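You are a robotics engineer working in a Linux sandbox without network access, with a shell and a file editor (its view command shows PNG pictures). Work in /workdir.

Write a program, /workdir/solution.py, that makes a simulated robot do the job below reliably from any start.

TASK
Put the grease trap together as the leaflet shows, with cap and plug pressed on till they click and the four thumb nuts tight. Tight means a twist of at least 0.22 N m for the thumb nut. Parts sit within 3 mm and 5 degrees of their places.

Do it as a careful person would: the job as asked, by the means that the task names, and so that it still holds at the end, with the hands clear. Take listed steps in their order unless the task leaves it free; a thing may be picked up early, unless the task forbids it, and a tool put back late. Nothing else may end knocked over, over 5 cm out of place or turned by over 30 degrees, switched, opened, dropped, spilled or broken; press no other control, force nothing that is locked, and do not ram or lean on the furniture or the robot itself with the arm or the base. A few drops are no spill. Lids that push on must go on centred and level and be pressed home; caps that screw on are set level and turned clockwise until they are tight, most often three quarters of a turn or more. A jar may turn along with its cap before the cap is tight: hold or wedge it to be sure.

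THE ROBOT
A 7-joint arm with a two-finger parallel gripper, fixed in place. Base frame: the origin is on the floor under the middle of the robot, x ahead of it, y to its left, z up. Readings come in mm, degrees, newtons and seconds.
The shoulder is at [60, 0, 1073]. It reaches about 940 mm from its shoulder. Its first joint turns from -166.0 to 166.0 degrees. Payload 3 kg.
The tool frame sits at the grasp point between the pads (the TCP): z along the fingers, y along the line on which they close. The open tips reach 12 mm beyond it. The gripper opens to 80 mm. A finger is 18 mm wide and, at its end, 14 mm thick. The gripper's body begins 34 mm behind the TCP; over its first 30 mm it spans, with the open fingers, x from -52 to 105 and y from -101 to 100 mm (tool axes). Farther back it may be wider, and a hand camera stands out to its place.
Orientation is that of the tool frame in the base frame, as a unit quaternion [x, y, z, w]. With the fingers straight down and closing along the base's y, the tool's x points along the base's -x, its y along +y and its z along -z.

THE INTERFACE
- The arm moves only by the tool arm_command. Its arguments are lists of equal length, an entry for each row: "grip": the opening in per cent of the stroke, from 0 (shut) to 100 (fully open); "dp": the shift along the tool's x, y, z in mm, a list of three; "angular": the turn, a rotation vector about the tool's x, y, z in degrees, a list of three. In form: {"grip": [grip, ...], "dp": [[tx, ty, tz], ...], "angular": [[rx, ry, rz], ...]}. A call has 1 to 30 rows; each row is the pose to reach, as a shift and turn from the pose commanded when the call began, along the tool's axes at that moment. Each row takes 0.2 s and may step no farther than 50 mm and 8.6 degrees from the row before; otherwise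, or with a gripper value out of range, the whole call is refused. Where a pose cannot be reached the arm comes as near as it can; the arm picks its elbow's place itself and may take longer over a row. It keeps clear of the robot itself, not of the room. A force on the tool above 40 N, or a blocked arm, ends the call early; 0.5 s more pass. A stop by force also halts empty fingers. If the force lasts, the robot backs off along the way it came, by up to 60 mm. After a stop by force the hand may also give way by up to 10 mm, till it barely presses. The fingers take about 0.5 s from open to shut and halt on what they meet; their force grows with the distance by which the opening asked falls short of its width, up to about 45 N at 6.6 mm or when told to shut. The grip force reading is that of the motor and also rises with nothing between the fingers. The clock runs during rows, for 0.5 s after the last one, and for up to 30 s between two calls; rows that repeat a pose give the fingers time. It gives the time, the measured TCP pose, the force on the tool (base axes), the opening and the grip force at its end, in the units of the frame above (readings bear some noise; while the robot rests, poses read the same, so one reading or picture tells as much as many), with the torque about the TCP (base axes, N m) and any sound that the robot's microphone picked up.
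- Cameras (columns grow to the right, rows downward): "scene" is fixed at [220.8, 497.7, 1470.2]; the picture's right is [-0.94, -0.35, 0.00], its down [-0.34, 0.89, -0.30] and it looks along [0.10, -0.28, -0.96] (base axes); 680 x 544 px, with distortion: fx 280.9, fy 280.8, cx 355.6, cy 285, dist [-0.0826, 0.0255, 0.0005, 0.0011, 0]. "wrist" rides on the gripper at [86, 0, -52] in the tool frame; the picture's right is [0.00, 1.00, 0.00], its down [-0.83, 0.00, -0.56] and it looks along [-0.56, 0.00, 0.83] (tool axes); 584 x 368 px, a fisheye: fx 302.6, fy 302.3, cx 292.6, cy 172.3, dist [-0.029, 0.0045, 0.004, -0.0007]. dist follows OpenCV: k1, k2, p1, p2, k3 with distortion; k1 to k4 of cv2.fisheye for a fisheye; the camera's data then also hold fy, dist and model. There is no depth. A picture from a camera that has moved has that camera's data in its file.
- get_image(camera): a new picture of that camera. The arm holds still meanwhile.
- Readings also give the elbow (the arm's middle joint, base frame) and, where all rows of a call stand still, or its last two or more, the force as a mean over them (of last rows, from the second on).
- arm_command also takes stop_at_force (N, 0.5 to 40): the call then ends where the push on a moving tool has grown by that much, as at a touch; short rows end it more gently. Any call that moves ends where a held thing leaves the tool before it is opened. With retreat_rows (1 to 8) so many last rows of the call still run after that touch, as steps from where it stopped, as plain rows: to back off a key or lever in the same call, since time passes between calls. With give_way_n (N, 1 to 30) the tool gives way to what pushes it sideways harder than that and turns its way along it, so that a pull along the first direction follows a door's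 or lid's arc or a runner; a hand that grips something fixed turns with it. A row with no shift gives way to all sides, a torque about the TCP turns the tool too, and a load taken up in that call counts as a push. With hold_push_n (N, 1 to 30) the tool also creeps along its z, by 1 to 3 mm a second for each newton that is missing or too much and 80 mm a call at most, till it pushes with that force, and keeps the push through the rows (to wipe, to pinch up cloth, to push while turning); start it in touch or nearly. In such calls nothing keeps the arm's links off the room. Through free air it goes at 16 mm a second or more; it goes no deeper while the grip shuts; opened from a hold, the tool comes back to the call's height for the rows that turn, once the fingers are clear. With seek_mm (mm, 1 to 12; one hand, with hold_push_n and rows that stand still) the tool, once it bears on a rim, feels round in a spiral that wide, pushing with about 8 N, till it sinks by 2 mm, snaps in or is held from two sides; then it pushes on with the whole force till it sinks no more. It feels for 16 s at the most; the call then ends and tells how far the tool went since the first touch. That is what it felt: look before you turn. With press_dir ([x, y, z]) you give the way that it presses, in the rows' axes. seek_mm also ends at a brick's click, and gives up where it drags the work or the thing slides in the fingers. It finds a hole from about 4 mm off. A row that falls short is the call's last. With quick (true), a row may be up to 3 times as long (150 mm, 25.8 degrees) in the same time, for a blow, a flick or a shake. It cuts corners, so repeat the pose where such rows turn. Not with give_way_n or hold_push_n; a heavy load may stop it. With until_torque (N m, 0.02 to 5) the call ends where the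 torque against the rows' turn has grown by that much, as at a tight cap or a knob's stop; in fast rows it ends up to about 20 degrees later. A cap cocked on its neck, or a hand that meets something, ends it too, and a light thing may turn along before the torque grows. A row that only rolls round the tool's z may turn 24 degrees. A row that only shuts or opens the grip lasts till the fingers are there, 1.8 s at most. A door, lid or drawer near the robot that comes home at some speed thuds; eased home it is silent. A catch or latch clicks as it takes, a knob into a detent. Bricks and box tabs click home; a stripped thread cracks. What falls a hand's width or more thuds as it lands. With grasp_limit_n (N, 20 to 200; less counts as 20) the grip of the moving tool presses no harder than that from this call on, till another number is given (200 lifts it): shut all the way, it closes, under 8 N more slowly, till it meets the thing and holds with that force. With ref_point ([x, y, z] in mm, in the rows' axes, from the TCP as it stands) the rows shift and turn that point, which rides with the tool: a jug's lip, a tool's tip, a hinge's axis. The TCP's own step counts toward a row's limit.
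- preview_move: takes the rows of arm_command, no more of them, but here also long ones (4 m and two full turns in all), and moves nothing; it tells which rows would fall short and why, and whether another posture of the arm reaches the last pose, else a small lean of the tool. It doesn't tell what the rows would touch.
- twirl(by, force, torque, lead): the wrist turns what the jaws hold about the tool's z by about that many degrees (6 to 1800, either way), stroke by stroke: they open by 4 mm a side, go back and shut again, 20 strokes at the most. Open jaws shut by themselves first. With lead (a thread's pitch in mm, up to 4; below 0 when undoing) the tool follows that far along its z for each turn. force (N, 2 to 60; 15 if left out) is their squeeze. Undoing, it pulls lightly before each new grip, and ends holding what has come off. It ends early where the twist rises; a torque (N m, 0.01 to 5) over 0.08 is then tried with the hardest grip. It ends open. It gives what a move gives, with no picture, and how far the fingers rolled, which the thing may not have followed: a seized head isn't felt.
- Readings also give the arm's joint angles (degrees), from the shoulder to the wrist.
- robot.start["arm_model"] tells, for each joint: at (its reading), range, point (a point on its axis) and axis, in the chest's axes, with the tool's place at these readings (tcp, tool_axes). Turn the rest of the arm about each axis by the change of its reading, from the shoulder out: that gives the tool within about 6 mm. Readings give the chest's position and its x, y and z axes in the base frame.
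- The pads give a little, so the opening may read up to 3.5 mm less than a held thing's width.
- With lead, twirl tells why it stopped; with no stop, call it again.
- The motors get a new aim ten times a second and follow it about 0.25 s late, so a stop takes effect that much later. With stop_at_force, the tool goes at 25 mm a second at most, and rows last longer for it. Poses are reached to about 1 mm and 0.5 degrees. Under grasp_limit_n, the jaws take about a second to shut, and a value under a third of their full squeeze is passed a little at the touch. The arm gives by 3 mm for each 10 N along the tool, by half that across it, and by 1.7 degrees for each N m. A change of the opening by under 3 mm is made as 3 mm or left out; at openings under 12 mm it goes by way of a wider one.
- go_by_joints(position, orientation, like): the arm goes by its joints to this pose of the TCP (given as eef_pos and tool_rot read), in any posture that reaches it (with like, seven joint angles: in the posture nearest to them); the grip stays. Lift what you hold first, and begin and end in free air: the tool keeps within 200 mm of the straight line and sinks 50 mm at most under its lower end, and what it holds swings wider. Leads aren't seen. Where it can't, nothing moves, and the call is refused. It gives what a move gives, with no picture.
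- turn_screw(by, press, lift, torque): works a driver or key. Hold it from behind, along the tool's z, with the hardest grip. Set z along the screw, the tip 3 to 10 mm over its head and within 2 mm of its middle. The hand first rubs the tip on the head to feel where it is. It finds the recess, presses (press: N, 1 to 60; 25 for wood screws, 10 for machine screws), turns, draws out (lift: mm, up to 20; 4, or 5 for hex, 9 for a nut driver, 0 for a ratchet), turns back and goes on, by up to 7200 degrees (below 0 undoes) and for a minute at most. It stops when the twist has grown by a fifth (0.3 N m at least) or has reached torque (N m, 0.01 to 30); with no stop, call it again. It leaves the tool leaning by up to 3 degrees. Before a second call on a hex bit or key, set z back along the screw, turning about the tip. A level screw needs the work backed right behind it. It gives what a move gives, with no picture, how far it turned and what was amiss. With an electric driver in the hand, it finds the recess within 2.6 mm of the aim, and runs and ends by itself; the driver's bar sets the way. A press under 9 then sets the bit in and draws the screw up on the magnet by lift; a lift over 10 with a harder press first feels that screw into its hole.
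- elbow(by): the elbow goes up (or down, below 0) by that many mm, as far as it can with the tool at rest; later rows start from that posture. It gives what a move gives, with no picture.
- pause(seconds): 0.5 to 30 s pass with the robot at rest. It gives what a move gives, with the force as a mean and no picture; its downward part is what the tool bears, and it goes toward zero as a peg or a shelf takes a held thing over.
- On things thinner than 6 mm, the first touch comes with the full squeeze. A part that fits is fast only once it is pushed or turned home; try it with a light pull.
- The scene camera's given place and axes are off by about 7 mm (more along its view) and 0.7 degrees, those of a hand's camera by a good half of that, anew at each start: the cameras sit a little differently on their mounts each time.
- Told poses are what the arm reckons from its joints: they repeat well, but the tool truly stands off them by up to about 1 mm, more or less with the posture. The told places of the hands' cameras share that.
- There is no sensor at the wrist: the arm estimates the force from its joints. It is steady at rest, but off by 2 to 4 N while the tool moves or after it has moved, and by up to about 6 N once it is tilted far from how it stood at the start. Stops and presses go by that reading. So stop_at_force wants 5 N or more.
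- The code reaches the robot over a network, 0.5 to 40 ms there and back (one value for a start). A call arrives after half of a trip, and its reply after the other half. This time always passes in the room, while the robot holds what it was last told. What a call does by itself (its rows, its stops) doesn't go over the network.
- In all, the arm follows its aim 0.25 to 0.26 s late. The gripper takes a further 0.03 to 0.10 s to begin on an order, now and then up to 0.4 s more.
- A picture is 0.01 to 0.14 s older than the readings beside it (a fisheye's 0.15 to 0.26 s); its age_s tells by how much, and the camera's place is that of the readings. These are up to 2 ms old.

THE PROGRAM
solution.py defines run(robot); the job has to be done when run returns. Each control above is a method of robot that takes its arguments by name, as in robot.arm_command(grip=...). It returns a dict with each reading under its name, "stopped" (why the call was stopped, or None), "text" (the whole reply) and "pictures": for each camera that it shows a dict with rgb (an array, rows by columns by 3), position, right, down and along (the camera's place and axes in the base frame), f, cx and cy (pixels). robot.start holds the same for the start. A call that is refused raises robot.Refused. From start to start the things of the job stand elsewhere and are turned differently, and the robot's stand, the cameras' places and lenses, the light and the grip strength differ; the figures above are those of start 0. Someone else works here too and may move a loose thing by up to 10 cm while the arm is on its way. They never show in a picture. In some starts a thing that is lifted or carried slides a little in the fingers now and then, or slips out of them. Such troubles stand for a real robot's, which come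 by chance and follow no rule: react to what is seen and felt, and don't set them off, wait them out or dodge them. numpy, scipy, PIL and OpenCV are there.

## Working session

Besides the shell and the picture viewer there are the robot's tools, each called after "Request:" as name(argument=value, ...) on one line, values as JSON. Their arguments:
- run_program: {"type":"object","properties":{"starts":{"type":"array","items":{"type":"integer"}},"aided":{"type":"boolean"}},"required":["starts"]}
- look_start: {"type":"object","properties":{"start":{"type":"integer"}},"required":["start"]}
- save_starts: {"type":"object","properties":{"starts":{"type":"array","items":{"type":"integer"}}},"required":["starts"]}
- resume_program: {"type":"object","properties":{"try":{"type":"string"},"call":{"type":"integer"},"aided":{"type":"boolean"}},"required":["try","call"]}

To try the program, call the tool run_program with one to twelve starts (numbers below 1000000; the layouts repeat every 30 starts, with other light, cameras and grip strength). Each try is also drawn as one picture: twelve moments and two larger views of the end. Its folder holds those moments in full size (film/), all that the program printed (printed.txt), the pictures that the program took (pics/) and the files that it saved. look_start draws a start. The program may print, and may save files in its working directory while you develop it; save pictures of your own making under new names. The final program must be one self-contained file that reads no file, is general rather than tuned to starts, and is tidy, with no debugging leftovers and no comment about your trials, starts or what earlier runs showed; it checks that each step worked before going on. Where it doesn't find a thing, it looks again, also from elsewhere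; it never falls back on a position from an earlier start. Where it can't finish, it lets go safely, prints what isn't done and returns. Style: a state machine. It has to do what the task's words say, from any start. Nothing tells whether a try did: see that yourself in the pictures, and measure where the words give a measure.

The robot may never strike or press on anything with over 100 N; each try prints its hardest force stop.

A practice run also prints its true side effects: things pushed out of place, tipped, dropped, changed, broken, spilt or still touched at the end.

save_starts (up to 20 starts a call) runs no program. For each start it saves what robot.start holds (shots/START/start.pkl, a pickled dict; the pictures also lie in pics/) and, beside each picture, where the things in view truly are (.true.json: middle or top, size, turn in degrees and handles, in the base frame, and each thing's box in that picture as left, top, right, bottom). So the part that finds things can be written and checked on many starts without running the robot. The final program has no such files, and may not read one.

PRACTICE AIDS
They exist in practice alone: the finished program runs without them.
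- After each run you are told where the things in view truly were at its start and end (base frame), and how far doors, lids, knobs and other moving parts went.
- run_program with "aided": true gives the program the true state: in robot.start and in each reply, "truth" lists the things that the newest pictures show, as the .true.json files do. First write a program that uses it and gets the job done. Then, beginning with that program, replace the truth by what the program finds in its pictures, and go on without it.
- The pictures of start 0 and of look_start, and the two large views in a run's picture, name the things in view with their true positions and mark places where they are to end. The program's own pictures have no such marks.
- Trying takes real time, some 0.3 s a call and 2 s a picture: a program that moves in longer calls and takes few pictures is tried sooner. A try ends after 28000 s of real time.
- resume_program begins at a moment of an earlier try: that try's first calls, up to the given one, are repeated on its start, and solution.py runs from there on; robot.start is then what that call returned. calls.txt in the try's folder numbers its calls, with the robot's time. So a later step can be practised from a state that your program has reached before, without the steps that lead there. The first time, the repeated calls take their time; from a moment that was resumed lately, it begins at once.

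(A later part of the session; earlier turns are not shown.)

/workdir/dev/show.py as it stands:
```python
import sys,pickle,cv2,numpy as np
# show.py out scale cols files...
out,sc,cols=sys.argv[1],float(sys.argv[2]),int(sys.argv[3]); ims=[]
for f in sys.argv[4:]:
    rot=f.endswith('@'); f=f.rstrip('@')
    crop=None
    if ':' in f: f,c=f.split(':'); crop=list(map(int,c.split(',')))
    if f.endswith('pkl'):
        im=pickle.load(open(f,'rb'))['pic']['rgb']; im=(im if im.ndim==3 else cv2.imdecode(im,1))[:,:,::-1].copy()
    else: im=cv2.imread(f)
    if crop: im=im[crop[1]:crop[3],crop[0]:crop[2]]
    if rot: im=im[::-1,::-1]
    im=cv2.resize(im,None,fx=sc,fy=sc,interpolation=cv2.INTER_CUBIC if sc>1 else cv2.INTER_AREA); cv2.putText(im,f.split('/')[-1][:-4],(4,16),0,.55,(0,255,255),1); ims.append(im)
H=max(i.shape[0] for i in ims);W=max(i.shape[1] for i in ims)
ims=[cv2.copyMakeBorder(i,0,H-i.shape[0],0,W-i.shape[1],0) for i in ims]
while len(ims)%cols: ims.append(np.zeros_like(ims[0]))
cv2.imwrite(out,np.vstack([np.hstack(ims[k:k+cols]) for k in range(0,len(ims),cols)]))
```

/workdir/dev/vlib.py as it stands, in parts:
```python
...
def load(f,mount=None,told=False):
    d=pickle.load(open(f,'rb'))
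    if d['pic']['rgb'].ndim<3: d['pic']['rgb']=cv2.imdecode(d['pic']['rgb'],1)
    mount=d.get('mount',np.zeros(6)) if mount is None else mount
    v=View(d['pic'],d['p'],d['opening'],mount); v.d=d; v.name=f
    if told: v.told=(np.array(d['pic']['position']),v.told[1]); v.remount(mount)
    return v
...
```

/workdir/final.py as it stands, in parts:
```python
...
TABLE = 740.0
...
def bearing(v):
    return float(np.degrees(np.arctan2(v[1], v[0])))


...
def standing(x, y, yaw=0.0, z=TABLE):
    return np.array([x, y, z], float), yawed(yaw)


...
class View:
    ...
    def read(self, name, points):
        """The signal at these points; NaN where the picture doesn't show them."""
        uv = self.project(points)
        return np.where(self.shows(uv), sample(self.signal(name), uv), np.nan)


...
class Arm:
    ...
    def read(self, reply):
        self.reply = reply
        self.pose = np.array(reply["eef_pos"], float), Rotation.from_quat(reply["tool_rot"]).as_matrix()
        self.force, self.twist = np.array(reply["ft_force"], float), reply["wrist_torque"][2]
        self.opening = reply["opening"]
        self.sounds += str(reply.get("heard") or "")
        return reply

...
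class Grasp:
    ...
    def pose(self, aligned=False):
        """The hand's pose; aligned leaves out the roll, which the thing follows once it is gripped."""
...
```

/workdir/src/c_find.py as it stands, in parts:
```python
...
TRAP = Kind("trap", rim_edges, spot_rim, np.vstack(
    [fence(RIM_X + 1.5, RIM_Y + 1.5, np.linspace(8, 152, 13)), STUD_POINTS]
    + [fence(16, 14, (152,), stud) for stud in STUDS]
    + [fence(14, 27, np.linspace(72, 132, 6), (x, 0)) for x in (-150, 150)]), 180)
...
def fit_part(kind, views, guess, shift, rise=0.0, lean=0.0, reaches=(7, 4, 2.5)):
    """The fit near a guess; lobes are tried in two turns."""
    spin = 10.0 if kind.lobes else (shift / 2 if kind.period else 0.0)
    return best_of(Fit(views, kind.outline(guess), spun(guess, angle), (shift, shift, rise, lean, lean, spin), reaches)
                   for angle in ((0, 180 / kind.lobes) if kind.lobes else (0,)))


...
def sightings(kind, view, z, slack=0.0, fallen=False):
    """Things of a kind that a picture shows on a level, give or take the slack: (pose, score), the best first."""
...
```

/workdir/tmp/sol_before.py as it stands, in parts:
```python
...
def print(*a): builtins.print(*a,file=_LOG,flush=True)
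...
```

Request:
run_program(starts=[223,224,225,226,227,228,229,230,231,232,233,234], aided=true)

```text
start 223: the program ran to its end; ended at 1794 s after 835 calls; force stops 1, the hardest at 40 N; side effects: none; picture: runs/057_start223/film.png
truly, at the start (base frame, mm): grease trap middle [559.0, 325.0, 828.0], turned -89.0 degrees; screen plate middle [611.0, 17.0, 817.0], turned -88.0 degrees; weir plate middle [535.0, 14.0, 817.0], turned -88.0 degrees; scum plate middle [573.0, 15.0, 817.0], turned -88.0 degrees; strainer basket middle [442.0, 55.0, 779.0], turned -1.0 degrees; dip pipe middle [426.0, -92.0, 799.0], turned -94.0 degrees; trap lid middle [460.0, 713.0, 756.0], turned -14.0 degrees; nylon washer middle [345.0, 189.0, 744.0], turned 127.0 degrees; nylon washer middle [392.0, 273.0, 744.0], turned 71.0 degrees; nylon washer middle [329.0, 271.0, 744.0], turned 70.0 degrees; nylon washer middle [308.0, 441.0, 744.0], turned -15.0 degrees; pipe cap middle [358.0, -3.0, 753.0], turned 161.0 degrees; sampling plug middle [782.0, 113.0, 752.0], turned -132.0 degrees; thumb nut middle [357.0, 515.0, 753.0], turned 77.0 degrees; thumb nut middle [406.0, 342.0, 753.0], turned 100.0 degrees; thumb nut middle [368.0, 418.0, 753.0], turned 7.0 degrees
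truly, at the end (base frame, mm): grease trap middle [560.0, 324.0, 828.0], turned -90.0 degrees; scum plate middle [652.0, 104.0, 748.0], turned -81.0 degrees; trap lid middle [560.0, 323.0, 908.0], turned -90.0 degrees; nylon washer middle [463.0, 244.0, 901.0], turned 134.0 degrees; nylon washer middle [462.0, 403.0, 901.0], turned 134.0 degrees; nylon washer middle [658.0, 244.0, 901.0], turned 64.0 degrees; nylon washer middle [657.0, 404.0, 901.0], turned -62.0 degrees; sampling plug middle [560.0, 411.0, 903.0], turned -101.0 degrees; thumb nut middle [658.0, 404.0, 919.0], turned -171.0 degrees; thumb nut middle [462.0, 404.0, 919.0], turned -65.0 degrees; thumb nut middle [462.0, 244.0, 919.0], turned 176.0 degrees; thumb nut middle [658.0, 244.0, 919.0], turned 124.0 degrees
SUMMARY 2686 r 1793.6 s draw_out:scum draw_out:scum draw_out:scum draw_out:scum draw_out:scum draw_out:scum draw_out:scum STUCK:Stuck('6 attempts to seat it have failed') back_off:cap left 0

start 224: the program ran to its end; ended at 1566 s after 755 calls; force stops 0; side effects: none; picture: runs/057_start224/film.png
truly, at the start (base frame, mm): grease trap middle [400.0, 585.0, 828.0], turned -43.0 degrees; screen plate middle [678.0, 441.0, 817.0], turned -61.0 degrees; weir plate middle [612.0, 404.0, 817.0], turned -61.0 degrees; scum plate middle [645.0, 422.0, 817.0], turned -61.0 degrees; strainer basket middle [558.0, 326.0, 779.0], turned 45.0 degrees; dip pipe middle [695.0, 269.0, 799.0], turned -35.0 degrees; trap lid middle [132.0, 778.0, 756.0], turned -42.0 degrees; nylon washer middle [305.0, 395.0, 744.0], turned 117.0 degrees; nylon washer middle [384.0, 277.0, 744.0], turned 59.0 degrees; nylon washer middle [478.0, 280.0, 744.0], turned 46.0 degrees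; nylon washer middle [489.0, 200.0, 744.0], turned -142.0 degrees; pipe cap middle [594.0, 119.0, 753.0], turned 44.0 degrees; sampling plug middle [426.0, 311.0, 752.0], turned -38.0 degrees; thumb nut middle [118.0, 570.0, 753.0], turned -40.0 degrees; thumb nut middle [263.0, 488.0, 753.0], turned 145.0 degrees; thumb nut middle [360.0, 354.0, 753.0], turned 73.0 degrees
truly, at the end (base frame, mm): grease trap middle [399.0, 585.0, 828.0], turned -43.0 degrees; trap lid middle [398.0, 586.0, 908.0], turned -43.0 degrees; nylon washer middle [523.0, 602.0, 901.0], turned 111.0 degrees; nylon washer middle [390.0, 459.0, 901.0], turned 73.0 degrees; nylon washer middle [273.0, 569.0, 901.0], turned -90.0 degrees; sampling plug middle [334.0, 646.0, 903.0], turned 13.0 degrees; thumb nut middle [407.0, 712.0, 919.0], turned 49.0 degrees; thumb nut middle [273.0, 569.0, 919.0], turned -25.0 degrees; thumb nut middle [390.0, 459.0, 919.0], turned -130.0 degrees; thumb nut middle [524.0, 602.0, 919.0], turned 165.0 degrees
SUMMARY 2453 r 1565.7 s back_off:washer left 0

start 225: the program ran to its end; ended at 1592 s after 792 calls; force stops 0; side effects: none; picture: runs/057_start225/film.png
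truly, at the start (base frame, mm): grease trap middle [495.0, 573.0, 828.0], turned -46.0 degrees; screen plate middle [756.0, 460.0, 817.0], turned -13.0 degrees; weir plate middle [739.0, 386.0, 817.0], turned -13.0 degrees; scum plate middle [747.0, 423.0, 817.0], turned -13.0 degrees; strainer basket middle [649.0, 283.0, 779.0], turned 41.0 degrees; dip pipe middle [608.0, 134.0, 799.0], turned -30.0 degrees; trap lid middle [211.0, 753.0, 756.0], turned -134.0 degrees; nylon washer middle [489.0, 374.0, 744.0], turned 127.0 degrees; nylon washer middle [602.0, 222.0, 744.0], turned -53.0 degrees; nylon washer middle [495.0, 260.0, 744.0], turned -85.0 degrees; nylon washer middle [408.0, 308.0, 744.0], turned 136.0 degrees; pipe cap middle [700.0, 171.0, 753.0], turned 48.0 degrees; sampling plug middle [529.0, 199.0, 752.0], turned -73.0 degrees; thumb nut middle [287.0, 498.0, 753.0], turned 151.0 degrees; thumb nut middle [261.0, 566.0, 753.0], turned -137.0 degrees; thumb nut middle [345.0, 440.0, 753.0], turned -27.0 degrees
truly, at the end (base frame, mm): grease trap middle [494.0, 573.0, 828.0], turned -46.0 degrees; trap lid middle [493.0, 572.0, 908.0], turned -46.0 degrees; nylon washer middle [368.0, 563.0, 901.0], turned 160.0 degrees; nylon washer middle [620.0, 583.0, 901.0], turned -17.0 degrees; nylon washer middle [479.0, 447.0, 901.0], turned -73.0 degrees; nylon washer middle [508.0, 698.0, 901.0], turned 147.0 degrees; sampling plug middle [432.0, 636.0, 903.0], turned -27.0 degrees; thumb nut middle [509.0, 698.0, 919.0], turned -124.0 degrees; thumb nut middle [620.0, 583.0, 919.0], turned 36.0 degrees; thumb nut middle [368.0, 562.0, 919.0], turned -174.0 degrees
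SUMMARY 2630 r 1591.7 s back_off:basket left 0

start 226: the program ran to its end; ended at 1647 s after 788 calls; force stops 0; side effects: none; picture: runs/057_start226/film.png
truly, at the start (base frame, mm): grease trap middle [530.0, 460.0, 828.0], turned -45.0 degrees; screen plate middle [819.0, 332.0, 817.0], turned -59.0 degrees; weir plate middle [754.0, 293.0, 817.0], turned -59.0 degrees; scum plate middle [787.0, 313.0, 817.0], turned -59.0 degrees; strainer basket middle [744.0, 123.0, 779.0], turned -151.0 degrees; dip pipe middle [448.0, 222.0, 799.0], turned -147.0 degrees; trap lid middle [206.0, 688.0, 756.0], turned -138.0 degrees; nylon washer middle [430.0, 345.0, 744.0], turned 25.0 degrees; nylon washer middle [607.0, 211.0, 744.0], turned 132.0 degrees; nylon washer middle [501.0, 285.0, 744.0], turned -138.0 degrees; nylon washer middle [558.0, 196.0, 744.0], turned 153.0 degrees; pipe cap middle [649.0, 264.0, 753.0], turned 166.0 degrees; sampling plug middle [572.0, 115.0, 752.0], turned 152.0 degrees; thumb nut middle [245.0, 449.0, 753.0], turned -23.0 degrees; thumb nut middle [321.0, 459.0, 753.0], turned 38.0 degrees; thumb nut middle [339.0, 357.0, 753.0], turned -97.0 degrees
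truly, at the end (base frame, mm): grease trap middle [530.0, 460.0, 828.0], turned -44.0 degrees; trap lid middle [529.0, 460.0, 908.0], turned -44.0 degrees; nylon washer middle [541.0, 585.0, 901.0], turned 40.0 degrees; nylon washer middle [655.0, 474.0, 901.0], turned 126.0 degrees; nylon washer middle [519.0, 334.0, 901.0], turned -53.0 degrees; nylon washer middle [405.0, 446.0, 901.0], turned 177.0 degrees; sampling plug middle [466.0, 522.0, 903.0], turned -148.0 degrees; thumb nut middle [656.0, 474.0, 919.0], turned 105.0 degrees; thumb nut middle [519.0, 334.0, 919.0], turned -159.0 degrees; thumb nut middle [404.0, 446.0, 919.0], turned 33.0 degrees; thumb nut middle [541.0, 586.0, 919.0], turned -3.0 degrees
SUMMARY 2452 r 1646.9 s step_back:thumb retake:washer left 0

start 227: the program ran to its end; ended at 1628 s after 782 calls; force stops 0; side effects: none; picture: runs/057_start227/film.png
truly, at the start (base frame, mm): grease trap middle [437.0, 478.0, 828.0], turned -46.0 degrees; screen plate middle [772.0, 338.0, 817.0], turned -68.0 degrees; weir plate middle [702.0, 309.0, 817.0], turned -68.0 degrees; scum plate middle [737.0, 323.0, 817.0], turned -68.0 degrees; strainer basket middle [645.0, 173.0, 779.0], turned 33.0 degrees; dip pipe middle [408.0, 260.0, 799.0], turned 160.0 degrees; trap lid middle [75.0, 720.0, 756.0], turned 49.0 degrees; nylon washer middle [359.0, 341.0, 744.0], turned -119.0 degrees; nylon washer middle [564.0, 89.0, 744.0], turned 122.0 degrees; nylon washer middle [338.0, 247.0, 744.0], turned -124.0 degrees; nylon washer middle [588.0, 295.0, 744.0], turned 67.0 degrees; pipe cap middle [507.0, 147.0, 753.0], turned 107.0 degrees; sampling plug middle [460.0, 227.0, 752.0], turned 129.0 degrees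; thumb nut middle [173.0, 462.0, 753.0], turned 107.0 degrees; thumb nut middle [223.0, 422.0, 753.0], turned 40.0 degrees; thumb nut middle [295.0, 395.0, 753.0], turned -23.0 degrees
truly, at the end (base frame, mm): grease trap middle [436.0, 478.0, 828.0], turned -46.0 degrees; trap lid middle [435.0, 478.0, 908.0], turned -46.0 degrees; nylon washer middle [562.0, 488.0, 901.0], turned -107.0 degrees; nylon washer middle [420.0, 352.0, 901.0], turned -107.0 degrees; nylon washer middle [310.0, 468.0, 901.0], turned 18.0 degrees; sampling plug middle [374.0, 541.0, 903.0], turned 169.0 degrees; thumb nut middle [420.0, 352.0, 919.0], turned 178.0 degrees; thumb nut middle [562.0, 487.0, 919.0], turned 171.0 degrees; thumb nut middle [310.0, 468.0, 919.0], turned 152.0 degrees; thumb nut middle [452.0, 603.0, 919.0], turned -63.0 degrees
SUMMARY 2529 r 1628.1 s back_off:washer set_down:washer left 0

start 228: the program ran to its end; ended at 1351 s after 633 calls; force stops 0; side effects: none; picture: runs/057_start228/film.png
truly, at the start (base frame, mm): grease trap middle [431.0, 572.0, 828.0], turned -46.0 degrees; screen plate middle [763.0, 496.0, 817.0], turned -34.0 degrees; weir plate middle [720.0, 433.0, 817.0], turned -34.0 degrees; scum plate middle [742.0, 464.0, 817.0], turned -34.0 degrees; strainer basket middle [547.0, 310.0, 779.0], turned 52.0 degrees; dip pipe middle [776.0, 278.0, 799.0], turned 172.0 degrees; trap lid middle [126.0, 787.0, 756.0], turned -73.0 degrees; nylon washer middle [613.0, 449.0, 744.0], turned -65.0 degrees; nylon washer middle [405.0, 251.0, 744.0], turned -83.0 degrees; nylon washer middle [210.0, 476.0, 744.0], turned -56.0 degrees; nylon washer middle [422.0, 372.0, 744.0], turned -59.0 degrees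; pipe cap middle [715.0, 220.0, 753.0], turned -142.0 degrees; sampling plug middle [505.0, 214.0, 752.0], turned 101.0 degrees; thumb nut middle [287.0, 493.0, 753.0], turned 112.0 degrees; thumb nut middle [219.0, 571.0, 753.0], turned 30.0 degrees; thumb nut middle [246.0, 431.0, 753.0], turned -114.0 degrees
truly, at the end (base frame, mm): grease trap middle [403.0, 519.0, 828.0], turned -56.0 degrees; trap lid middle [404.0, 518.0, 909.0], turned -56.0 degrees; nylon washer middle [359.0, 391.0, 902.0], turned -64.0 degrees; nylon washer middle [439.0, 640.0, 901.0], turned -86.0 degrees; nylon washer middle [529.0, 508.0, 901.0], turned -38.0 degrees; sampling plug middle [355.0, 591.0, 903.0], turned 134.0 degrees; thumb nut middle [287.0, 493.0, 753.0], turned 112.0 degrees; thumb nut middle [219.0, 571.0, 753.0], turned 30.0 degrees; thumb nut middle [440.0, 640.0, 919.0], turned 18.0 degrees; thumb nut middle [547.0, 310.0, 753.0], turned -25.0 degrees; plate stand middle [742.0, 466.0, 758.0], turned -34.0 degrees; glass cloth middle [750.0, 88.0, 760.0], its own corners [[665.0, 115.0, 741.0], [794.0, 193.0, 746.0], [830.0, 196.0, 761.0], [714.0, -16.0, 741.0]], 26% lying open
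SUMMARY 1666 r 1350.7 s step_back:thumb retake:washer lost:washer retake:washer lost:washer retake:washer lost:washer retake:washer lost:washer retake:washer STUCK:Stuck('4 attempts to fit it have failed') step_back:thumb retake:washer STUCK:Stuck('4 attempts to fit it have failed') step_back:thumb retake:washer STUCK:Stuck('4 attempts to fit it have failed') left 5

start 229: the program ran to its end; ended at 1611 s after 793 calls; force stops 0; side effects: none; picture: runs/057_start229/film.png
truly, at the start (base frame, mm): grease trap middle [256.0, 646.0, 828.0], turned -45.0 degrees; screen plate middle [553.0, 457.0, 817.0], turned -48.0 degrees; weir plate middle [497.0, 406.0, 817.0], turned -48.0 degrees; scum plate middle [525.0, 431.0, 817.0], turned -48.0 degrees; strainer basket middle [415.0, 339.0, 779.0], turned 50.0 degrees; dip pipe middle [383.0, 246.0, 799.0], turned -168.0 degrees; trap lid middle [10.0, 836.0, 756.0], turned 50.0 degrees; nylon washer middle [286.0, 380.0, 744.0], turned 109.0 degrees; nylon washer middle [243.0, 443.0, 744.0], turned 91.0 degrees; nylon washer middle [168.0, 406.0, 744.0], turned 53.0 degrees; nylon washer middle [240.0, 333.0, 744.0], turned -34.0 degrees; pipe cap middle [617.0, 319.0, 753.0], turned -140.0 degrees; sampling plug middle [613.0, 661.0, 752.0], turned -58.0 degrees; thumb nut middle [62.0, 598.0, 753.0], turned -161.0 degrees; thumb nut middle [-6.0, 581.0, 753.0], turned 41.0 degrees; thumb nut middle [91.0, 520.0, 753.0], turned 13.0 degrees
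truly, at the end (base frame, mm): grease trap middle [256.0, 646.0, 828.0], turned -45.0 degrees; trap lid middle [256.0, 646.0, 908.0], turned -45.0 degrees; nylon washer middle [245.0, 521.0, 901.0], turned 126.0 degrees; nylon washer middle [131.0, 634.0, 901.0], turned 144.0 degrees; nylon washer middle [268.0, 772.0, 901.0], turned 72.0 degrees; nylon washer middle [382.0, 660.0, 901.0], turned -18.0 degrees; sampling plug middle [193.0, 708.0, 903.0], turned -49.0 degrees; thumb nut middle [130.0, 633.0, 919.0], turned 18.0 degrees; thumb nut middle [382.0, 660.0, 919.0], turned -174.0 degrees; thumb nut middle [244.0, 521.0, 919.0], turned 165.0 degrees; thumb nut middle [269.0, 772.0, 919.0], turned -15.0 degrees
SUMMARY 2502 r 1610.6 s search:lid set_down:plug left 0

start 230: the program ran to its end; ended at 1569 s after 802 calls; force stops 0; side effects: none; picture: runs/057_start230/film.png
truly, at the start (base frame, mm): grease trap middle [500.0, 563.0, 828.0], turned -45.0 degrees; screen plate middle [787.0, 414.0, 817.0], turned -75.0 degrees; weir plate middle [714.0, 394.0, 817.0], turned -75.0 degrees; scum plate middle [751.0, 404.0, 817.0], turned -75.0 degrees; strainer basket middle [644.0, 271.0, 779.0], turned 41.0 degrees; dip pipe middle [623.0, 158.0, 799.0], turned 167.0 degrees; trap lid middle [175.0, 822.0, 756.0], turned -134.0 degrees; nylon washer middle [343.0, 475.0, 744.0], turned 49.0 degrees; nylon washer middle [320.0, 430.0, 744.0], turned 131.0 degrees; nylon washer middle [448.0, 353.0, 744.0], turned 161.0 degrees; nylon washer middle [699.0, 142.0, 744.0], turned -44.0 degrees; pipe cap middle [548.0, 214.0, 753.0], turned -107.0 degrees; sampling plug middle [479.0, 258.0, 752.0], turned -49.0 degrees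; thumb nut middle [511.0, 318.0, 753.0], turned -165.0 degrees; thumb nut middle [294.0, 510.0, 753.0], turned 175.0 degrees; thumb nut middle [204.0, 537.0, 753.0], turned 99.0 degrees
truly, at the end (base frame, mm): grease trap middle [498.0, 563.0, 828.0], turned -46.0 degrees; trap lid middle [497.0, 564.0, 908.0], turned -46.0 degrees; nylon washer middle [372.0, 554.0, 901.0], turned 105.0 degrees; nylon washer middle [513.0, 688.0, 901.0], turned 122.0 degrees; nylon washer middle [482.0, 438.0, 901.0], turned 178.0 degrees; nylon washer middle [624.0, 572.0, 901.0], turned -3.0 degrees; sampling plug middle [437.0, 628.0, 903.0], turned -13.0 degrees; thumb nut middle [371.0, 553.0, 919.0], turned -8.0 degrees; thumb nut middle [513.0, 688.0, 919.0], turned -154.0 degrees; thumb nut middle [482.0, 437.0, 919.0], turned -137.0 degrees; thumb nut middle [624.0, 573.0, 919.0], turned -83.0 degrees
SUMMARY 2645 r 1568.5 s  left 0

start 231: the program ran to its end; ended at 1699 s after 802 calls; force stops 1, the hardest at 40 N; side effects: none; picture: runs/057_start231/film.png
truly, at the start (base frame, mm): grease trap middle [354.0, 566.0, 828.0], turned -45.0 degrees; screen plate middle [665.0, 477.0, 817.0], turned -15.0 degrees; weir plate middle [645.0, 403.0, 817.0], turned -15.0 degrees; scum plate middle [655.0, 440.0, 817.0], turned -15.0 degrees; strainer basket middle [516.0, 359.0, 779.0], turned 39.0 degrees; dip pipe middle [540.0, 158.0, 799.0], turned 58.0 degrees; trap lid middle [37.0, 781.0, 756.0], turned -46.0 degrees; nylon washer middle [427.0, 291.0, 744.0], turned -59.0 degrees; nylon washer middle [251.0, 372.0, 744.0], turned -116.0 degrees; nylon washer middle [260.0, 442.0, 744.0], turned -9.0 degrees; nylon washer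 middle [579.0, 75.0, 744.0], turned -49.0 degrees; pipe cap middle [397.0, 235.0, 753.0], turned -58.0 degrees; sampling plug middle [626.0, 190.0, 752.0], turned 134.0 degrees; thumb nut middle [99.0, 563.0, 753.0], turned -178.0 degrees; thumb nut middle [133.0, 504.0, 753.0], turned 106.0 degrees; thumb nut middle [175.0, 429.0, 753.0], turned 126.0 degrees
truly, at the end (base frame, mm): grease trap middle [353.0, 563.0, 828.0], turned -45.0 degrees; trap lid middle [353.0, 562.0, 908.0], turned -45.0 degrees; nylon washer middle [479.0, 575.0, 901.0], turned -72.0 degrees; nylon washer middle [228.0, 550.0, 901.0], turned 37.0 degrees; nylon washer middle [340.0, 436.0, 901.0], turned -2.0 degrees; sampling plug middle [291.0, 624.0, 903.0], turned -175.0 degrees; thumb nut middle [341.0, 437.0, 919.0], turned -11.0 degrees; thumb nut middle [365.0, 689.0, 919.0], turned -99.0 degrees; thumb nut middle [227.0, 550.0, 919.0], turned -141.0 degrees; thumb nut middle [479.0, 576.0, 919.0], turned -63.0 degrees
SUMMARY 2824 r 1698.7 s search:screen back_off:thumb set_down:thumb left 0

start 232: the program ran to its end; ended at 155 s after 112 calls; force stops 0; side effects: none; picture: runs/057_start232/film.png
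truly, at the start (base frame, mm): grease trap middle [410.0, 581.0, 828.0], turned -45.0 degrees; screen plate middle [674.0, 410.0, 817.0], turned -45.0 degrees; weir plate middle [620.0, 356.0, 817.0], turned -45.0 degrees; scum plate middle [647.0, 383.0, 817.0], turned -45.0 degrees; strainer basket middle [569.0, 295.0, 779.0], turned 45.0 degrees; dip pipe middle [560.0, 99.0, 799.0], turned 133.0 degrees; trap lid middle [111.0, 770.0, 756.0], turned -139.0 degrees; nylon washer middle [363.0, 408.0, 744.0], turned -57.0 degrees; nylon washer middle [348.0, 313.0, 744.0], turned 119.0 degrees; nylon washer middle [668.0, 198.0, 744.0], turned -79.0 degrees; pipe cap middle [476.0, 243.0, 753.0], turned 126.0 degrees; sampling plug middle [393.0, 356.0, 752.0], turned -4.0 degrees; thumb nut middle [170.0, 494.0, 753.0], turned -35.0 degrees; thumb nut middle [240.0, 520.0, 753.0], turned 13.0 degrees; thumb nut middle [297.0, 431.0, 753.0], turned -101.0 degrees; thumb nut middle [171.0, 592.0, 753.0], turned -23.0 degrees
truly, at the end (base frame, mm): grease trap middle [410.0, 581.0, 828.0], turned -45.0 degrees; screen plate middle [674.0, 410.0, 817.0], turned -45.0 degrees; weir plate middle [620.0, 356.0, 817.0], turned -45.0 degrees; scum plate middle [647.0, 383.0, 817.0], turned -45.0 degrees; strainer basket middle [569.0, 295.0, 779.0], turned 45.0 degrees; dip pipe middle [560.0, 99.0, 799.0], turned 133.0 degrees; trap lid middle [111.0, 770.0, 756.0], turned -139.0 degrees; nylon washer middle [363.0, 408.0, 744.0], turned -57.0 degrees; nylon washer middle [348.0, 313.0, 744.0], turned 119.0 degrees; nylon washer middle [668.0, 198.0, 744.0], turned -79.0 degrees; pipe cap middle [476.0, 243.0, 753.0], turned 126.0 degrees; sampling plug middle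 [393.0, 356.0, 752.0], turned -4.0 degrees; thumb nut middle [170.0, 494.0, 753.0], turned -35.0 degrees; thumb nut middle [240.0, 520.0, 753.0], turned 13.0 degrees; thumb nut middle [297.0, 431.0, 753.0], turned -101.0 degrees; thumb nut middle [171.0, 592.0, 753.0], turned -23.0 degrees
SUMMARY 139 r 155.5 s STUCK:Stuck('3 attempts to find the trap have failed') left 0

start 233: the program ran to its end; ended at 1574 s after 748 calls; force stops 0; side effects: none; picture: runs/057_start233/film.png
truly, at the start (base frame, mm): grease trap middle [484.0, 289.0, 828.0], turned -46.0 degrees; screen plate middle [807.0, 143.0, 817.0], turned -35.0 degrees; weir plate middle [763.0, 81.0, 817.0], turned -35.0 degrees; scum plate middle [785.0, 112.0, 817.0], turned -35.0 degrees; strainer basket middle [620.0, -1.0, 779.0], turned 41.0 degrees; dip pipe middle [503.0, 55.0, 799.0], turned -53.0 degrees; trap lid middle [193.0, 521.0, 756.0], turned -16.0 degrees; nylon washer middle [643.0, 159.0, 744.0], turned -70.0 degrees; nylon washer middle [409.0, 57.0, 744.0], turned -147.0 degrees; nylon washer middle [727.0, 254.0, 744.0], turned -155.0 degrees; nylon washer middle [546.0, -52.0, 744.0], turned -57.0 degrees; pipe cap middle [622.0, -131.0, 753.0], turned -101.0 degrees; sampling plug middle [366.0, 187.0, 752.0], turned 145.0 degrees; thumb nut middle [261.0, 201.0, 753.0], turned 156.0 degrees; thumb nut middle [294.0, 262.0, 753.0], turned -156.0 degrees; thumb nut middle [400.0, 134.0, 753.0], turned 41.0 degrees
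truly, at the end (base frame, mm): grease trap middle [483.0, 290.0, 828.0], turned -46.0 degrees; trap lid middle [482.0, 292.0, 908.0], turned -46.0 degrees; nylon washer middle [468.0, 165.0, 901.0], turned -164.0 degrees; nylon washer middle [608.0, 302.0, 901.0], turned -111.0 degrees; nylon washer middle [496.0, 416.0, 901.0], turned -53.0 degrees; nylon washer middle [357.0, 279.0, 901.0], turned -2.0 degrees; sampling plug middle [421.0, 355.0, 903.0], turned -168.0 degrees; thumb nut middle [609.0, 302.0, 919.0], turned -66.0 degrees; thumb nut middle [357.0, 279.0, 919.0], turned 7.0 degrees; thumb nut middle [497.0, 416.0, 919.0], turned -138.0 degrees; thumb nut middle [468.0, 165.0, 919.0], turned 130.0 degrees
SUMMARY 2424 r 1573.8 s  left 0

start 234: the program ran to its end; ended at 1579 s after 746 calls; force stops 0; side effects: none; picture: runs/057_start234/film.png
truly, at the start (base frame, mm): grease trap middle [460.0, 460.0, 828.0], turned -45.0 degrees; screen plate middle [748.0, 285.0, 817.0], turned -47.0 degrees; weir plate middle [693.0, 233.0, 817.0], turned -47.0 degrees; scum plate middle [720.0, 259.0, 817.0], turned -47.0 degrees; strainer basket middle [576.0, 188.0, 779.0], turned 44.0 degrees; dip pipe middle [609.0, 321.0, 799.0], turned -136.0 degrees; trap lid middle [196.0, 630.0, 756.0], turned -127.0 degrees; nylon washer middle [523.0, 81.0, 744.0], turned 58.0 degrees; nylon washer middle [313.0, 255.0, 744.0], turned 80.0 degrees; nylon washer middle [612.0, 44.0, 744.0], turned -4.0 degrees; nylon washer middle [720.0, 119.0, 744.0], turned 86.0 degrees; pipe cap middle [673.0, 486.0, 753.0], turned -32.0 degrees; sampling plug middle [450.0, 238.0, 752.0], turned 148.0 degrees; thumb nut middle [251.0,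 431.0, 753.0], turned 127.0 degrees; thumb nut middle [207.0, 366.0, 753.0], turned -21.0 degrees; thumb nut middle [323.0, 340.0, 753.0], turned -161.0 degrees
truly, at the end (base frame, mm): grease trap middle [459.0, 461.0, 828.0], turned -44.0 degrees; trap lid middle [458.0, 461.0, 908.0], turned -44.0 degrees; nylon washer middle [448.0, 335.0, 901.0], turned 92.0 degrees; nylon washer middle [469.0, 587.0, 901.0], turned 91.0 degrees; nylon washer middle [334.0, 447.0, 901.0], turned 54.0 degrees; nylon washer middle [584.0, 476.0, 901.0], turned 127.0 degrees; sampling plug middle [395.0, 522.0, 903.0], turned 180.0 degrees; thumb nut middle [333.0, 446.0, 919.0], turned -63.0 degrees; thumb nut middle [470.0, 587.0, 919.0], turned 109.0 degrees; thumb nut middle [448.0, 335.0, 919.0], turned -31.0 degrees; thumb nut middle [585.0, 475.0, 919.0], turned -56.0 degrees
SUMMARY 2309 r 1579.2 s lost:scum left 0
```

```bash
cd /workdir; cut -c1-200 runs/057_start232/log.txt | grep -a -v "truth" | head -40; ls runs/057_start232/*.pkl | head -12; python3 dev/show.py tmp/o.png 0.8 3 runs/057_start232/v00[1-6]*.pkl
```

```text
[0s c1 0r] survey  
    look v001_survey [  -4.3  363.9 1080.2] spin 0 err [-0.1 -0.5  0.2] q3 12.3
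    look v002_survey [ 186.6  347.6 1079.8] spin -0 err [ 0.1 -0.1 -0.2] q3 0.4
    look v003_survey [ 343.1  237.7 1080.1] spin -0 err [-0.3 -0.1  0.1] q3 -11.0
    look v004_survey [ 424.4   64.  1080.1] spin -0 err [ 0.  -0.2  0.1] q3 0.3
    look v005_survey [ 407.2 -126.9 1079.7] spin -0 err [-0.5 -0.4 -0.3] q3 -11.0
    look v006_survey [ 611.4  -97.1 1079.8] spin -0 err [-0.1  0.1 -0.2] q3 -8.9
    look v007_survey [ 586.1  191.6 1079.7] spin 0 err [-0.1  0.1 -0.3] q3 6.4
    look v008_survey [ 419.4  428.7 1080. ] spin -0 err [-0.6 -0.3  0. ] q3 21.6
    look v009_survey [ 157.4  551.6 1080. ] spin 0 err [0.2 0.1 0. ] q3 17.3
[34s c28 32r] survey  
    look v010_survey [  -4.2  364.8 1080.6] spin -0 err [0.  0.4 0.6] q3 2.2
    look v011_survey [ 186.8  347.2 1079.7] spin 0 err [ 0.3 -0.5 -0.3] q3 -9.3
    look v012_survey [ 342.7  237.4 1080.3] spin -0 err [-0.7 -0.4  0.3] q3 0.9
    look v013_survey [ 424.3   63.5 1079.6] spin 0 err [-0.1 -0.7 -0.4] q3 -10.0
    look v014_survey [ 407.4 -126.4 1079.8] spin 0 err [-0.3  0.1 -0.2] q3 0.8
    look v015_survey [ 611.9  -97.  1079.6] spin -0 err [ 0.4  0.2 -0.4] q3 5.5
    look v016_survey [ 586.1  191.3 1080.3] spin -0 err [-0.1 -0.2  0.3] q3 19.5
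    look v017_survey [ 419.4  428.9 1079.4] spin -0 err [-0.6 -0.1 -0.6] q3 16.0
    look v018_survey [ 157.4  551.5 1079.9] spin 0 err [ 0.2  0.  -0.1] q3 6.4
[73s c61 71r] survey  
    look v019_survey [  -3.8  364.3 1079.8] spin -0 err [ 0.4 -0.1 -0.2] q3 10.8
    look v020_survey [ 186.8  347.4 1079.7] spin 0 err [ 0.3 -0.3 -0.3] q3 -2.0
    look v021_survey [ 343.5  237.7 1080. ] spin 0 err [ 0.1 -0.1  0. ] q3 -13.3
    look v022_survey [ 424.3   64.1 1079.9] spin -0 err [-0.1 -0.1 -0.1] q3 0.2
    look v023_survey [ 407.  -126.5 1080. ] spin -0 err [-0.7  0.   0. ] q3 -11.3
[88s c74 89r] calibrate  
    look v024_calibrate [  79.9  410.7 1060.3] spin 98 err [-0.1  0.3  0.3] q3 16.5
    look v025_calibrate [ -39.2  399.  1060.3] spin -98 err [0.3 0.3 0.3] q3 -1.8
    look v026_calibrate [  26.4  344.6 1060.2] spin -0 err [ 0.3 -0.2  0.2] q3 1.9
    look v027_calibrate [ 20.4 404.2 964.7] spin -0 err [ 0.2 -0.3 -0.3] q3 3.6
      fit calibrate [ 6.5 -2.1  0.   0.   0.  -0.2] sup 0.08 shown 0.91 [1.98, -3.12, 12.15, 0.28, 0.41, 0.11]
      fit calibrate [-1.4 -0.7  0.   0.   0.  -0.4] sup 0.05 shown 0.93 [-1.57, -2.14, 5.52, 0.38, -0.22, -0.03]
    look v028_calibrate [  27.3  335.1 1059.7] spin -0 err [ 0.2  0.2 -0.3] q3 2.1
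      fit track_trap [-0.3 -0.4  0.   0.   0.  -0.1] sup 0.01 shown 0.99
    look v029_calibrate [  90.2  411.4 1099.9] spin 100 err [ 0.3  0.  -0.1] q3 1.1
      fit track_trap [ 0.  -0.2  0.   0.   0.  -0. ] sup 0.01 shown 1.00
    look v030_calibrate [ -36.7  363.4 1100.1] spin -69 err [-0.  -0.4  0.1] q3 -1.9
      fit track_trap [ 0.6 -1.3  0.   0.   0.   0.1] sup 0.04 shown 1.00
    look v031_calibrate [  74.1  360.3 1100.1] spin 53 err [-0.2  0.2  0.1] q3 1.5
runs/057_start232/v001_survey.pkl
runs/057_start232/v002_survey.pkl
runs/057_start232/v003_survey.pkl
runs/057_start232/v004_survey.pkl
runs/057_start232/v005_survey.pkl
runs/057_start232/v006_survey.pkl
runs/057_start232/v007_survey.pkl
runs/057_start232/v008_survey.pkl
runs/057_start232/v009_survey.pkl
runs/057_start232/v010_survey.pkl
runs/057_start232/v011_survey.pkl
runs/057_start232/v012_survey.pkl
```

View /workdir/tmp/o.png

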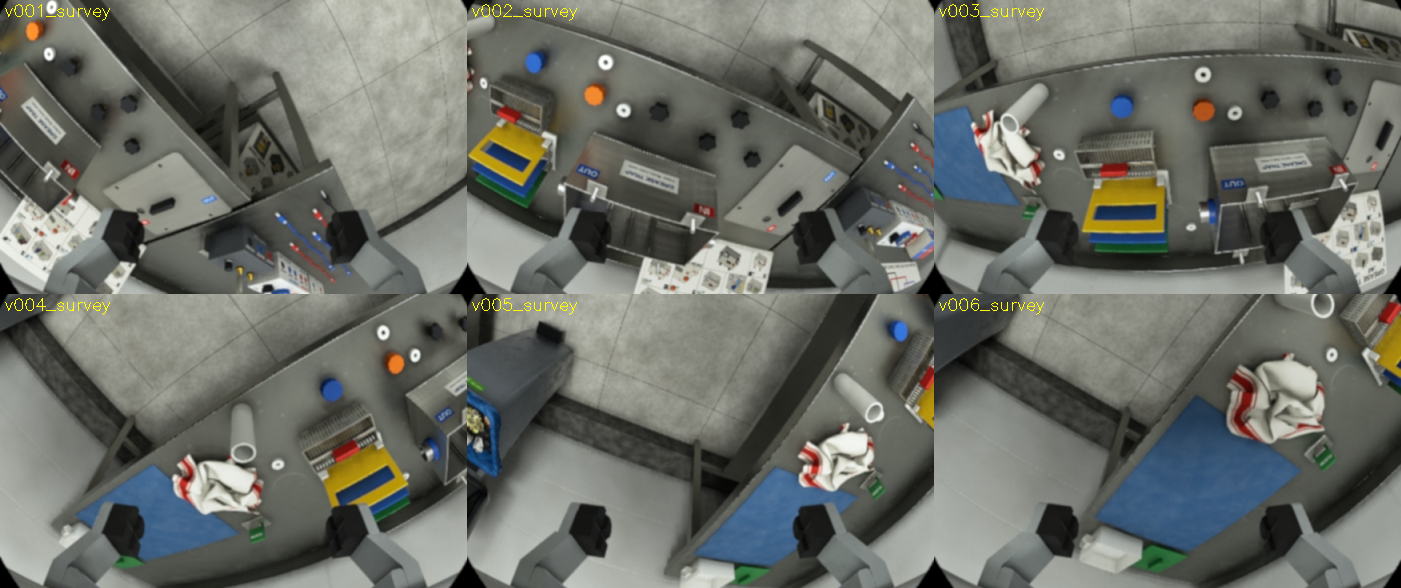

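```bash
cd /workdir; grep -n "def spot_rim" -B1 -A32 src/c_find.py; cat > tmp/t11.py <<'E'
exec(open('dev/vlib.py').read())
for n in (1,2,3,4,7,8,9):
    v=load(glob.glob(f'runs/057_start232/v00{n}*.pkl')[0])
    print(n,[(p[0][:2].round(),round(bearing(p[1][:,0])),round(s,2)) for p,s in TRAP.spot(v,TABLE)])
    print('   sight',[(p[0].round(),round(s,2)) for p,s in sightings(TRAP,v,TABLE,6.0)])
    f=fit_part(TRAP,[v],standing(410,581,-45),6.0,6.0,.75); print('   true fit',f.pose[0],round(f.support,2),round(f.shown,2))
E
python3 tmp/t11.py; python3 dev/show.py tmp/o.png 1.3 2 runs/057_start232/v00[389]*.pkl runs/057_start232/v002*.pkl
```

```text
175-
176:def spot_rim(view, z):
177-    """The rectangles of the rim's size that have the most thin bright line along their sides."""
178-    image, points, step = from_above(view, "light", z + RIM_Z, 110)
179-    shown = cv2.erode(np.isfinite(image).astype(np.uint8), np.ones((7, 7)))
180-    line = np.clip(cv2.morphologyEx(np.nan_to_num(image), cv2.MORPH_TOPHAT, np.ones((4, 4))) / 14, 0, 1)
181-    line = np.where(shown, cv2.dilate(line, np.ones((2, 2))), 0.25).astype(np.float32)
182-    long, short = round(RIM_X / step), round(RIM_Y / step)
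183-
184-    def rate(turned):
185-        rows, columns = cv2.blur(turned, (2 * long, 1)), cv2.blur(turned, (1, 2 * short))
186-        return both_sides(rows, short, 0) * both_sides(columns, long, 1)
187-
188-    return best_turned(line, points, step, np.arange(0.0, 180.0, 1.5), rate, 4)
189-
190-
191-def spot_lying_pipe(view, z):
192-    """The bars of the pipe's size that have the clearest edges all round."""
193-    image, points, step = from_above(view, "light", z + 18, 150)
194-    long, short = round(59 / step), round(18.5 / step)
195-
196-    def rate(turned):
197-        across, along = (np.clip(np.abs(np.nan_to_num(np.gradient(turned, axis=k))) / 5, 0, 1) for k in (0, 1))
198-        rows = cv2.dilate(cv2.blur(across * (1 - along), (2 * long, 1)), np.ones((3, 1)))
199-        columns = cv2.dilate(cv2.blur(along, (1, short)), np.ones((1, 7)))
200-        return both_sides(rows, short, 0) * np.sqrt(both_sides(columns, long, 1))
201-
202-    return best_turned(image, points, step, np.arange(0.0, 180.0, 3.0), rate, 8)
203-
204-
205-# ---------------------------------------------------------------- the kinds of thing
206-
207-
208-def ring(radius, heights, centre=(0.0, 0.0)):
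1 [(array([-31., 405.]), 135, 1.0), (array([-31., 406.]), 134, 1.0), (array([-30., 405.]), 136, 1.0), (array([-156.,  360.]), 44, 1.0)]
   sight [(array([-30., 406., 741.]), 0.5)]
   true fit [410.56 581.06 739.04] 0.71 0.57
2 [(array([407., 248.]), 136, 1.0), (array([369., 286.]), 135, 1.0), (array([407., 249.]), 138, 1.0), (array([406., 249.]), 140, 1.0)]
   sight [(array([411., 244., 729.]), 0.43), (array([369., 287., 729.]), 0.4)]
   true fit [404.39 576.08 745.26] 0.61 0.68
3 [(array([214., 480.]), 39, 1.0), (array([215., 479.]), 38, 1.0), (array([210., 483.]), 40, 1.0), (array([210., 483.]), 42, 1.0)]
   sight [(array([210., 481., 739.]), 0.32)]
   true fit [400.97 576.54 748.34] 0.78 0.69
4 [(array([525., 119.]), 136, 1.0), (array([527., 116.]), 135, 1.0), (array([487.,  82.]), 134, 1.0), (array([450., 191.]), 138, 1.0)]
   sight [(array([451., 190., 735.]), 0.4)]
   true fit [404.56 585.18 745.51] 0.93 0.29
7 [(array([529.,  87.]), 48, 1.0), (array([529.,  87.]), 46, 1.0), (array([531.,  86.]), 50, 1.0), (array([570., 146.]), 126, 1.0)]
   sight []
   true fit [405.28 582.48 747.87] 0.93 0.31
8 [(array([401., 587.]), 136, 1.0), (array([401., 585.]), 135, 1.0), (array([401., 586.]), 134, 1.0), (array([401., 588.]), 138, 1.0)]
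   sight [(array([400., 584., 744.]), 0.63)]
   true fit [401.65 576.25 747.87] 0.79 0.91
9 [(array([128., 670.]), 46, 1.0), (array([132., 670.]), 45, 1.0), (array([128., 671.]), 48, 1.0), (array([135., 669.]), 44, 1.0)]
   sight [(array([132., 668., 742.]), 0.35)]
   true fit [407.56 575.25 742.94] 0.86 0.85
```

View /workdir/tmp/o.png

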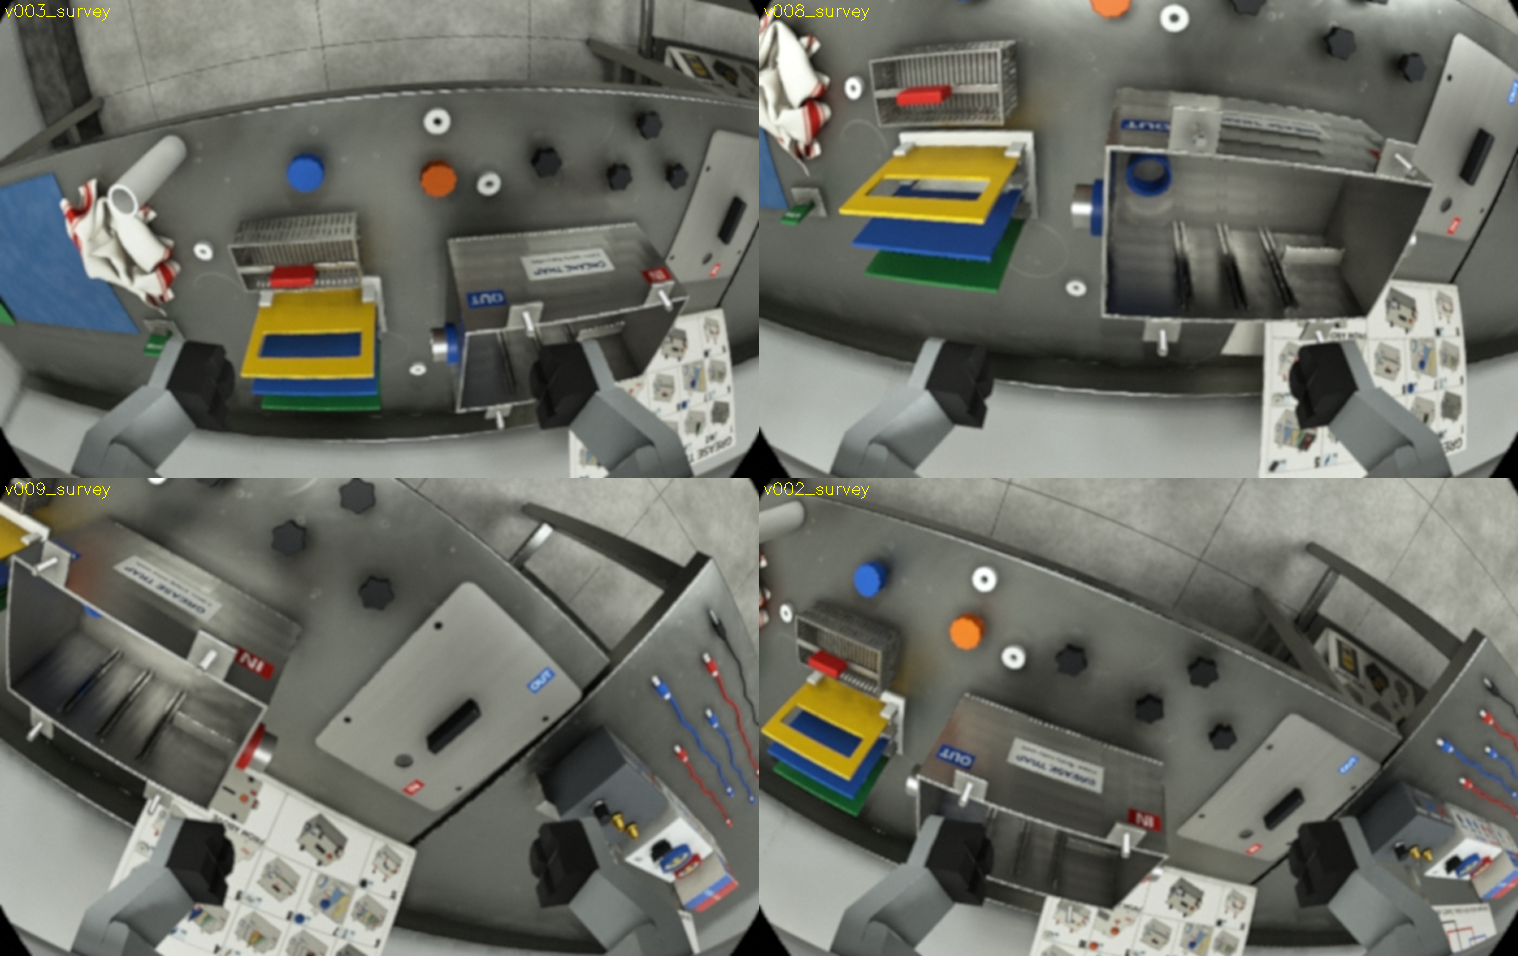

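```bash
cd /workdir; grep -a -n "scum plate" runs/057_start223/log.txt | grep -a "^[0-9]*:\[" | head -3; awk '/approach scum plate/{f=1} f{print; n++} n>62{exit}' runs/057_start223/log.txt | grep -a -v "fit measure\|noted" | cut -c1-220
```

```text
79:[171s c78 206r] go_on scum plate 
80:[171s c78 206r] find scum plate 
86:[182s c85 220r] approach scum plate at [574.   15.7 748. ] tilt 0 pitch -4 roll 0 off 0 slant 0 swerve 0 aside False spin 90 room 12
[182s c85 220r] approach scum plate at [574.   15.7 748. ] tilt 0 pitch -4 roll 0 off 0 slant 0 swerve 0 aside False spin 90 room 12
    look v026_approach [574.3  15.7 929.1] spin 90 err [0.3 0.  0.1] q3 -2.3
      fit_part approach [573.7  15.9 748. ] tilt 0 [-0.3 -0.3  0.   0.   0.   0.1] sup 0.88 shown 0.99
      view sup 0.65
[192s c88 226r] take scum plate 
[203s c92 236r] bring scum plate held [ -8.7   0.  130.9] open 4.0 F [-1.2 -1.  -2.4]
    look v027_bring [ 561.5  267.4 1066. ] spin -27 err [ 0.2 -0.2 -0.2] q3 11.3
      truth held [-0.1  0.4 69.2] 0 scum plate
      fit track_trap [ 0.4 -0.4  0.   0.   0.  -0.1] sup 0.90 shown 0.88
[208s c95 244r] insert scum plate 
[230s c100 269r] draw_out scum plate over 130.5 F [-0.5 -1.  -0.9] xy [0.4 0.3]
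    look v028_draw_out [ 502.3  286.7 1083.4] spin -0 err [0. 0. 0.] q3 12.7
      truth held [-5.  -0.3 76.7] 3 scum plate
      fit track_trap [ 0. -0.  0.  0.  0. -0.] sup 0.86 shown 0.78
[235s c103 275r] bring scum plate held [  3.4  -0.2 137.9] open 4.0 F [ 0.9  0.5 -0.1]
    look v029_bring [ 560.6  266.6 1073.1] spin -27 err [-0.2 -0.2  0.1] q3 11.0
      truth held [-5.7  0.2 76.9] 5 scum plate
      fit track_trap [ 0.1 -0.5  0.   0.   0.  -0.1] sup 0.77 shown 0.71
[238s c106 280r] insert scum plate 
[260s c111 306r] draw_out scum plate over 131.0 F [-0.7 -0.8  1.1] xy [ 0.3 -1. ]
    look v030_draw_out [ 500.5  286.8 1082.7] spin -0 err [ 0.1  0.1 -0.3] q3 12.4
      truth held [-5.1 -0.2 76.4] 4 scum plate
      fit track_trap [ 0. -0.  0.  0.  0. -0.] sup 0.87 shown 0.78
[265s c114 312r] bring scum plate held [  3.4  -0.2 137.9] open 4.0 F [-0.5  0.4 -1.9]
    look v031_bring [ 561.   267.5 1072.2] spin -28 err [ 0.1  0.6 -0.8] q3 10.6
      truth held [-4.5  0.2 76.8] 5 scum plate
      fit track_trap [ 0.2 -0.1  0.   0.   0.   0. ] sup 0.82 shown 0.71
[268s c117 318r] insert scum plate 
[290s c122 344r] draw_out scum plate over 131.5 F [ 0.8 -0.5  0.1] xy [0.4 0.2]
    look v032_draw_out [ 500.1  286.6 1082.8] spin -0 err [-0.7 -0.2 -0.2] q3 12.1
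      truth held [-4.9  0.7 76.3] 4 scum plate
      fit track_trap [ 0. -0.  0.  0.  0. -0.] sup 0.85 shown 0.78
[294s c125 350r] bring scum plate held [  3.4  -0.2 137.9] open 4.0 F [-1.  -1.5 -2.2]
    look v033_bring [ 560.   266.9 1073.3] spin -27 err [-0.6  0.2  0.3] q3 10.3
      truth held [-5.4  0.1 76.7] 5 scum plate
      fit track_trap [-0.1 -0.1  0.   0.   0.   0. ] sup 0.87 shown 0.72
[298s c128 355r] insert scum plate 
      >> 318.3 [555.9 263.1 963.2] [-1.  -0.6 -0.4] open 4.0 ['the tool went since the first touch: [-3.4, -4.0, -9.1]', 'stopped in row 5: it sank and bears again, or is held from two sides; the commanded pose is now th
[323s c136 391r] draw_out scum plate over 70.1 F [ 1.5 -1.8 -0.2] xy [ 7.1 -2.9]
    look v034_draw_out [ 500.5  285.8 1090.3] spin -0 err [-0.  -1.   0.2] q3 11.4
      truth held [-23.4   0.2  70.8] 30 scum plate
      fit track_trap [ 0.  0.  0.  0.  0. -0.] sup 0.87 shown 0.79
[329s c139 398r] bring scum plate held [ 16.5  -0.7 144.1] open 3.5 F [ 2.8 -1.8 -0.4]
    look v035_bring [ 560.3  266.1 1079.4] spin -28 err [-0.1 -0.5 -0.7] q3 10.3
      truth held [-24.    0.3  70.6] 37 scum plate
      fit track_trap [ 0.2  0.7  0.   0.   0.  -0.6] sup 0.80 shown 0.61
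[334s c142 403r] insert scum plate 
      >> 362.6 [556.9 264.7 963.5] [-6.6  0.7  6.1] open 3.5 ['the tool went since the first touch: [-0.3, -2.4, -1.0]']
[368s c150 447r] draw_out scum plate over 52.9 F [-2.  -1.2  2.2] xy [ 0.5 -3.1]
    look v036_draw_out [ 502.8  286.9 1108.4] spin -0 err [0. 0. 0.] q3 11.9
      truth held [-21.6   0.7  88.8] 31 scum plate
      fit track_trap [ 0. -0.  0.  0.  0. -0.] sup 0.92 shown 0.84
[374s c153 455r] bring scum plate held [ 15.2   0.5 162.4] open 3.5 F [-0.1  0.3 -2.5]
    look v037_bring [ 558.2  266.6 1097.6] spin -28 err [-0.  -0.4 -0.5] q3 11.0
      truth held [-21.7   0.1  89.5] 38 scum plate
      fit track_trap [ 0.4 -0.1  0.   0.   0.  -0.1] sup 0.83 shown 0.61
[378s c156 460r] insert scum plate 
      >> 400.0 [557.8 268.5 964.1] [-7.6 -2.8  7.3] open 3.5 ['the tool went since the first touch: [0.8, 2.2, 0.3]', 'stopped in row 5: it sank and bears again, or is held from two sides; the commanded pose is now the m
[405s c164 493r] draw_out scum plate over 52.2 F [-0.2  0.7 -0.9] xy [-0.5  1.3]
    look v038_draw_out [ 500.7  286.5 1107.7] spin -0 err [ 0.   0.1 -0.4] q3 12.6
      truth held [-22.7   0.5  90.5] 33 scum plate
      fit track_trap [-0. -0.  0.  0.  0. -0.] sup 0.87 shown 0.83
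[411s c167 501r] bring scum plate held [ 15.2   0.5 162.4] open 3.5 F [-0.9 -1.1 -0.6]
```

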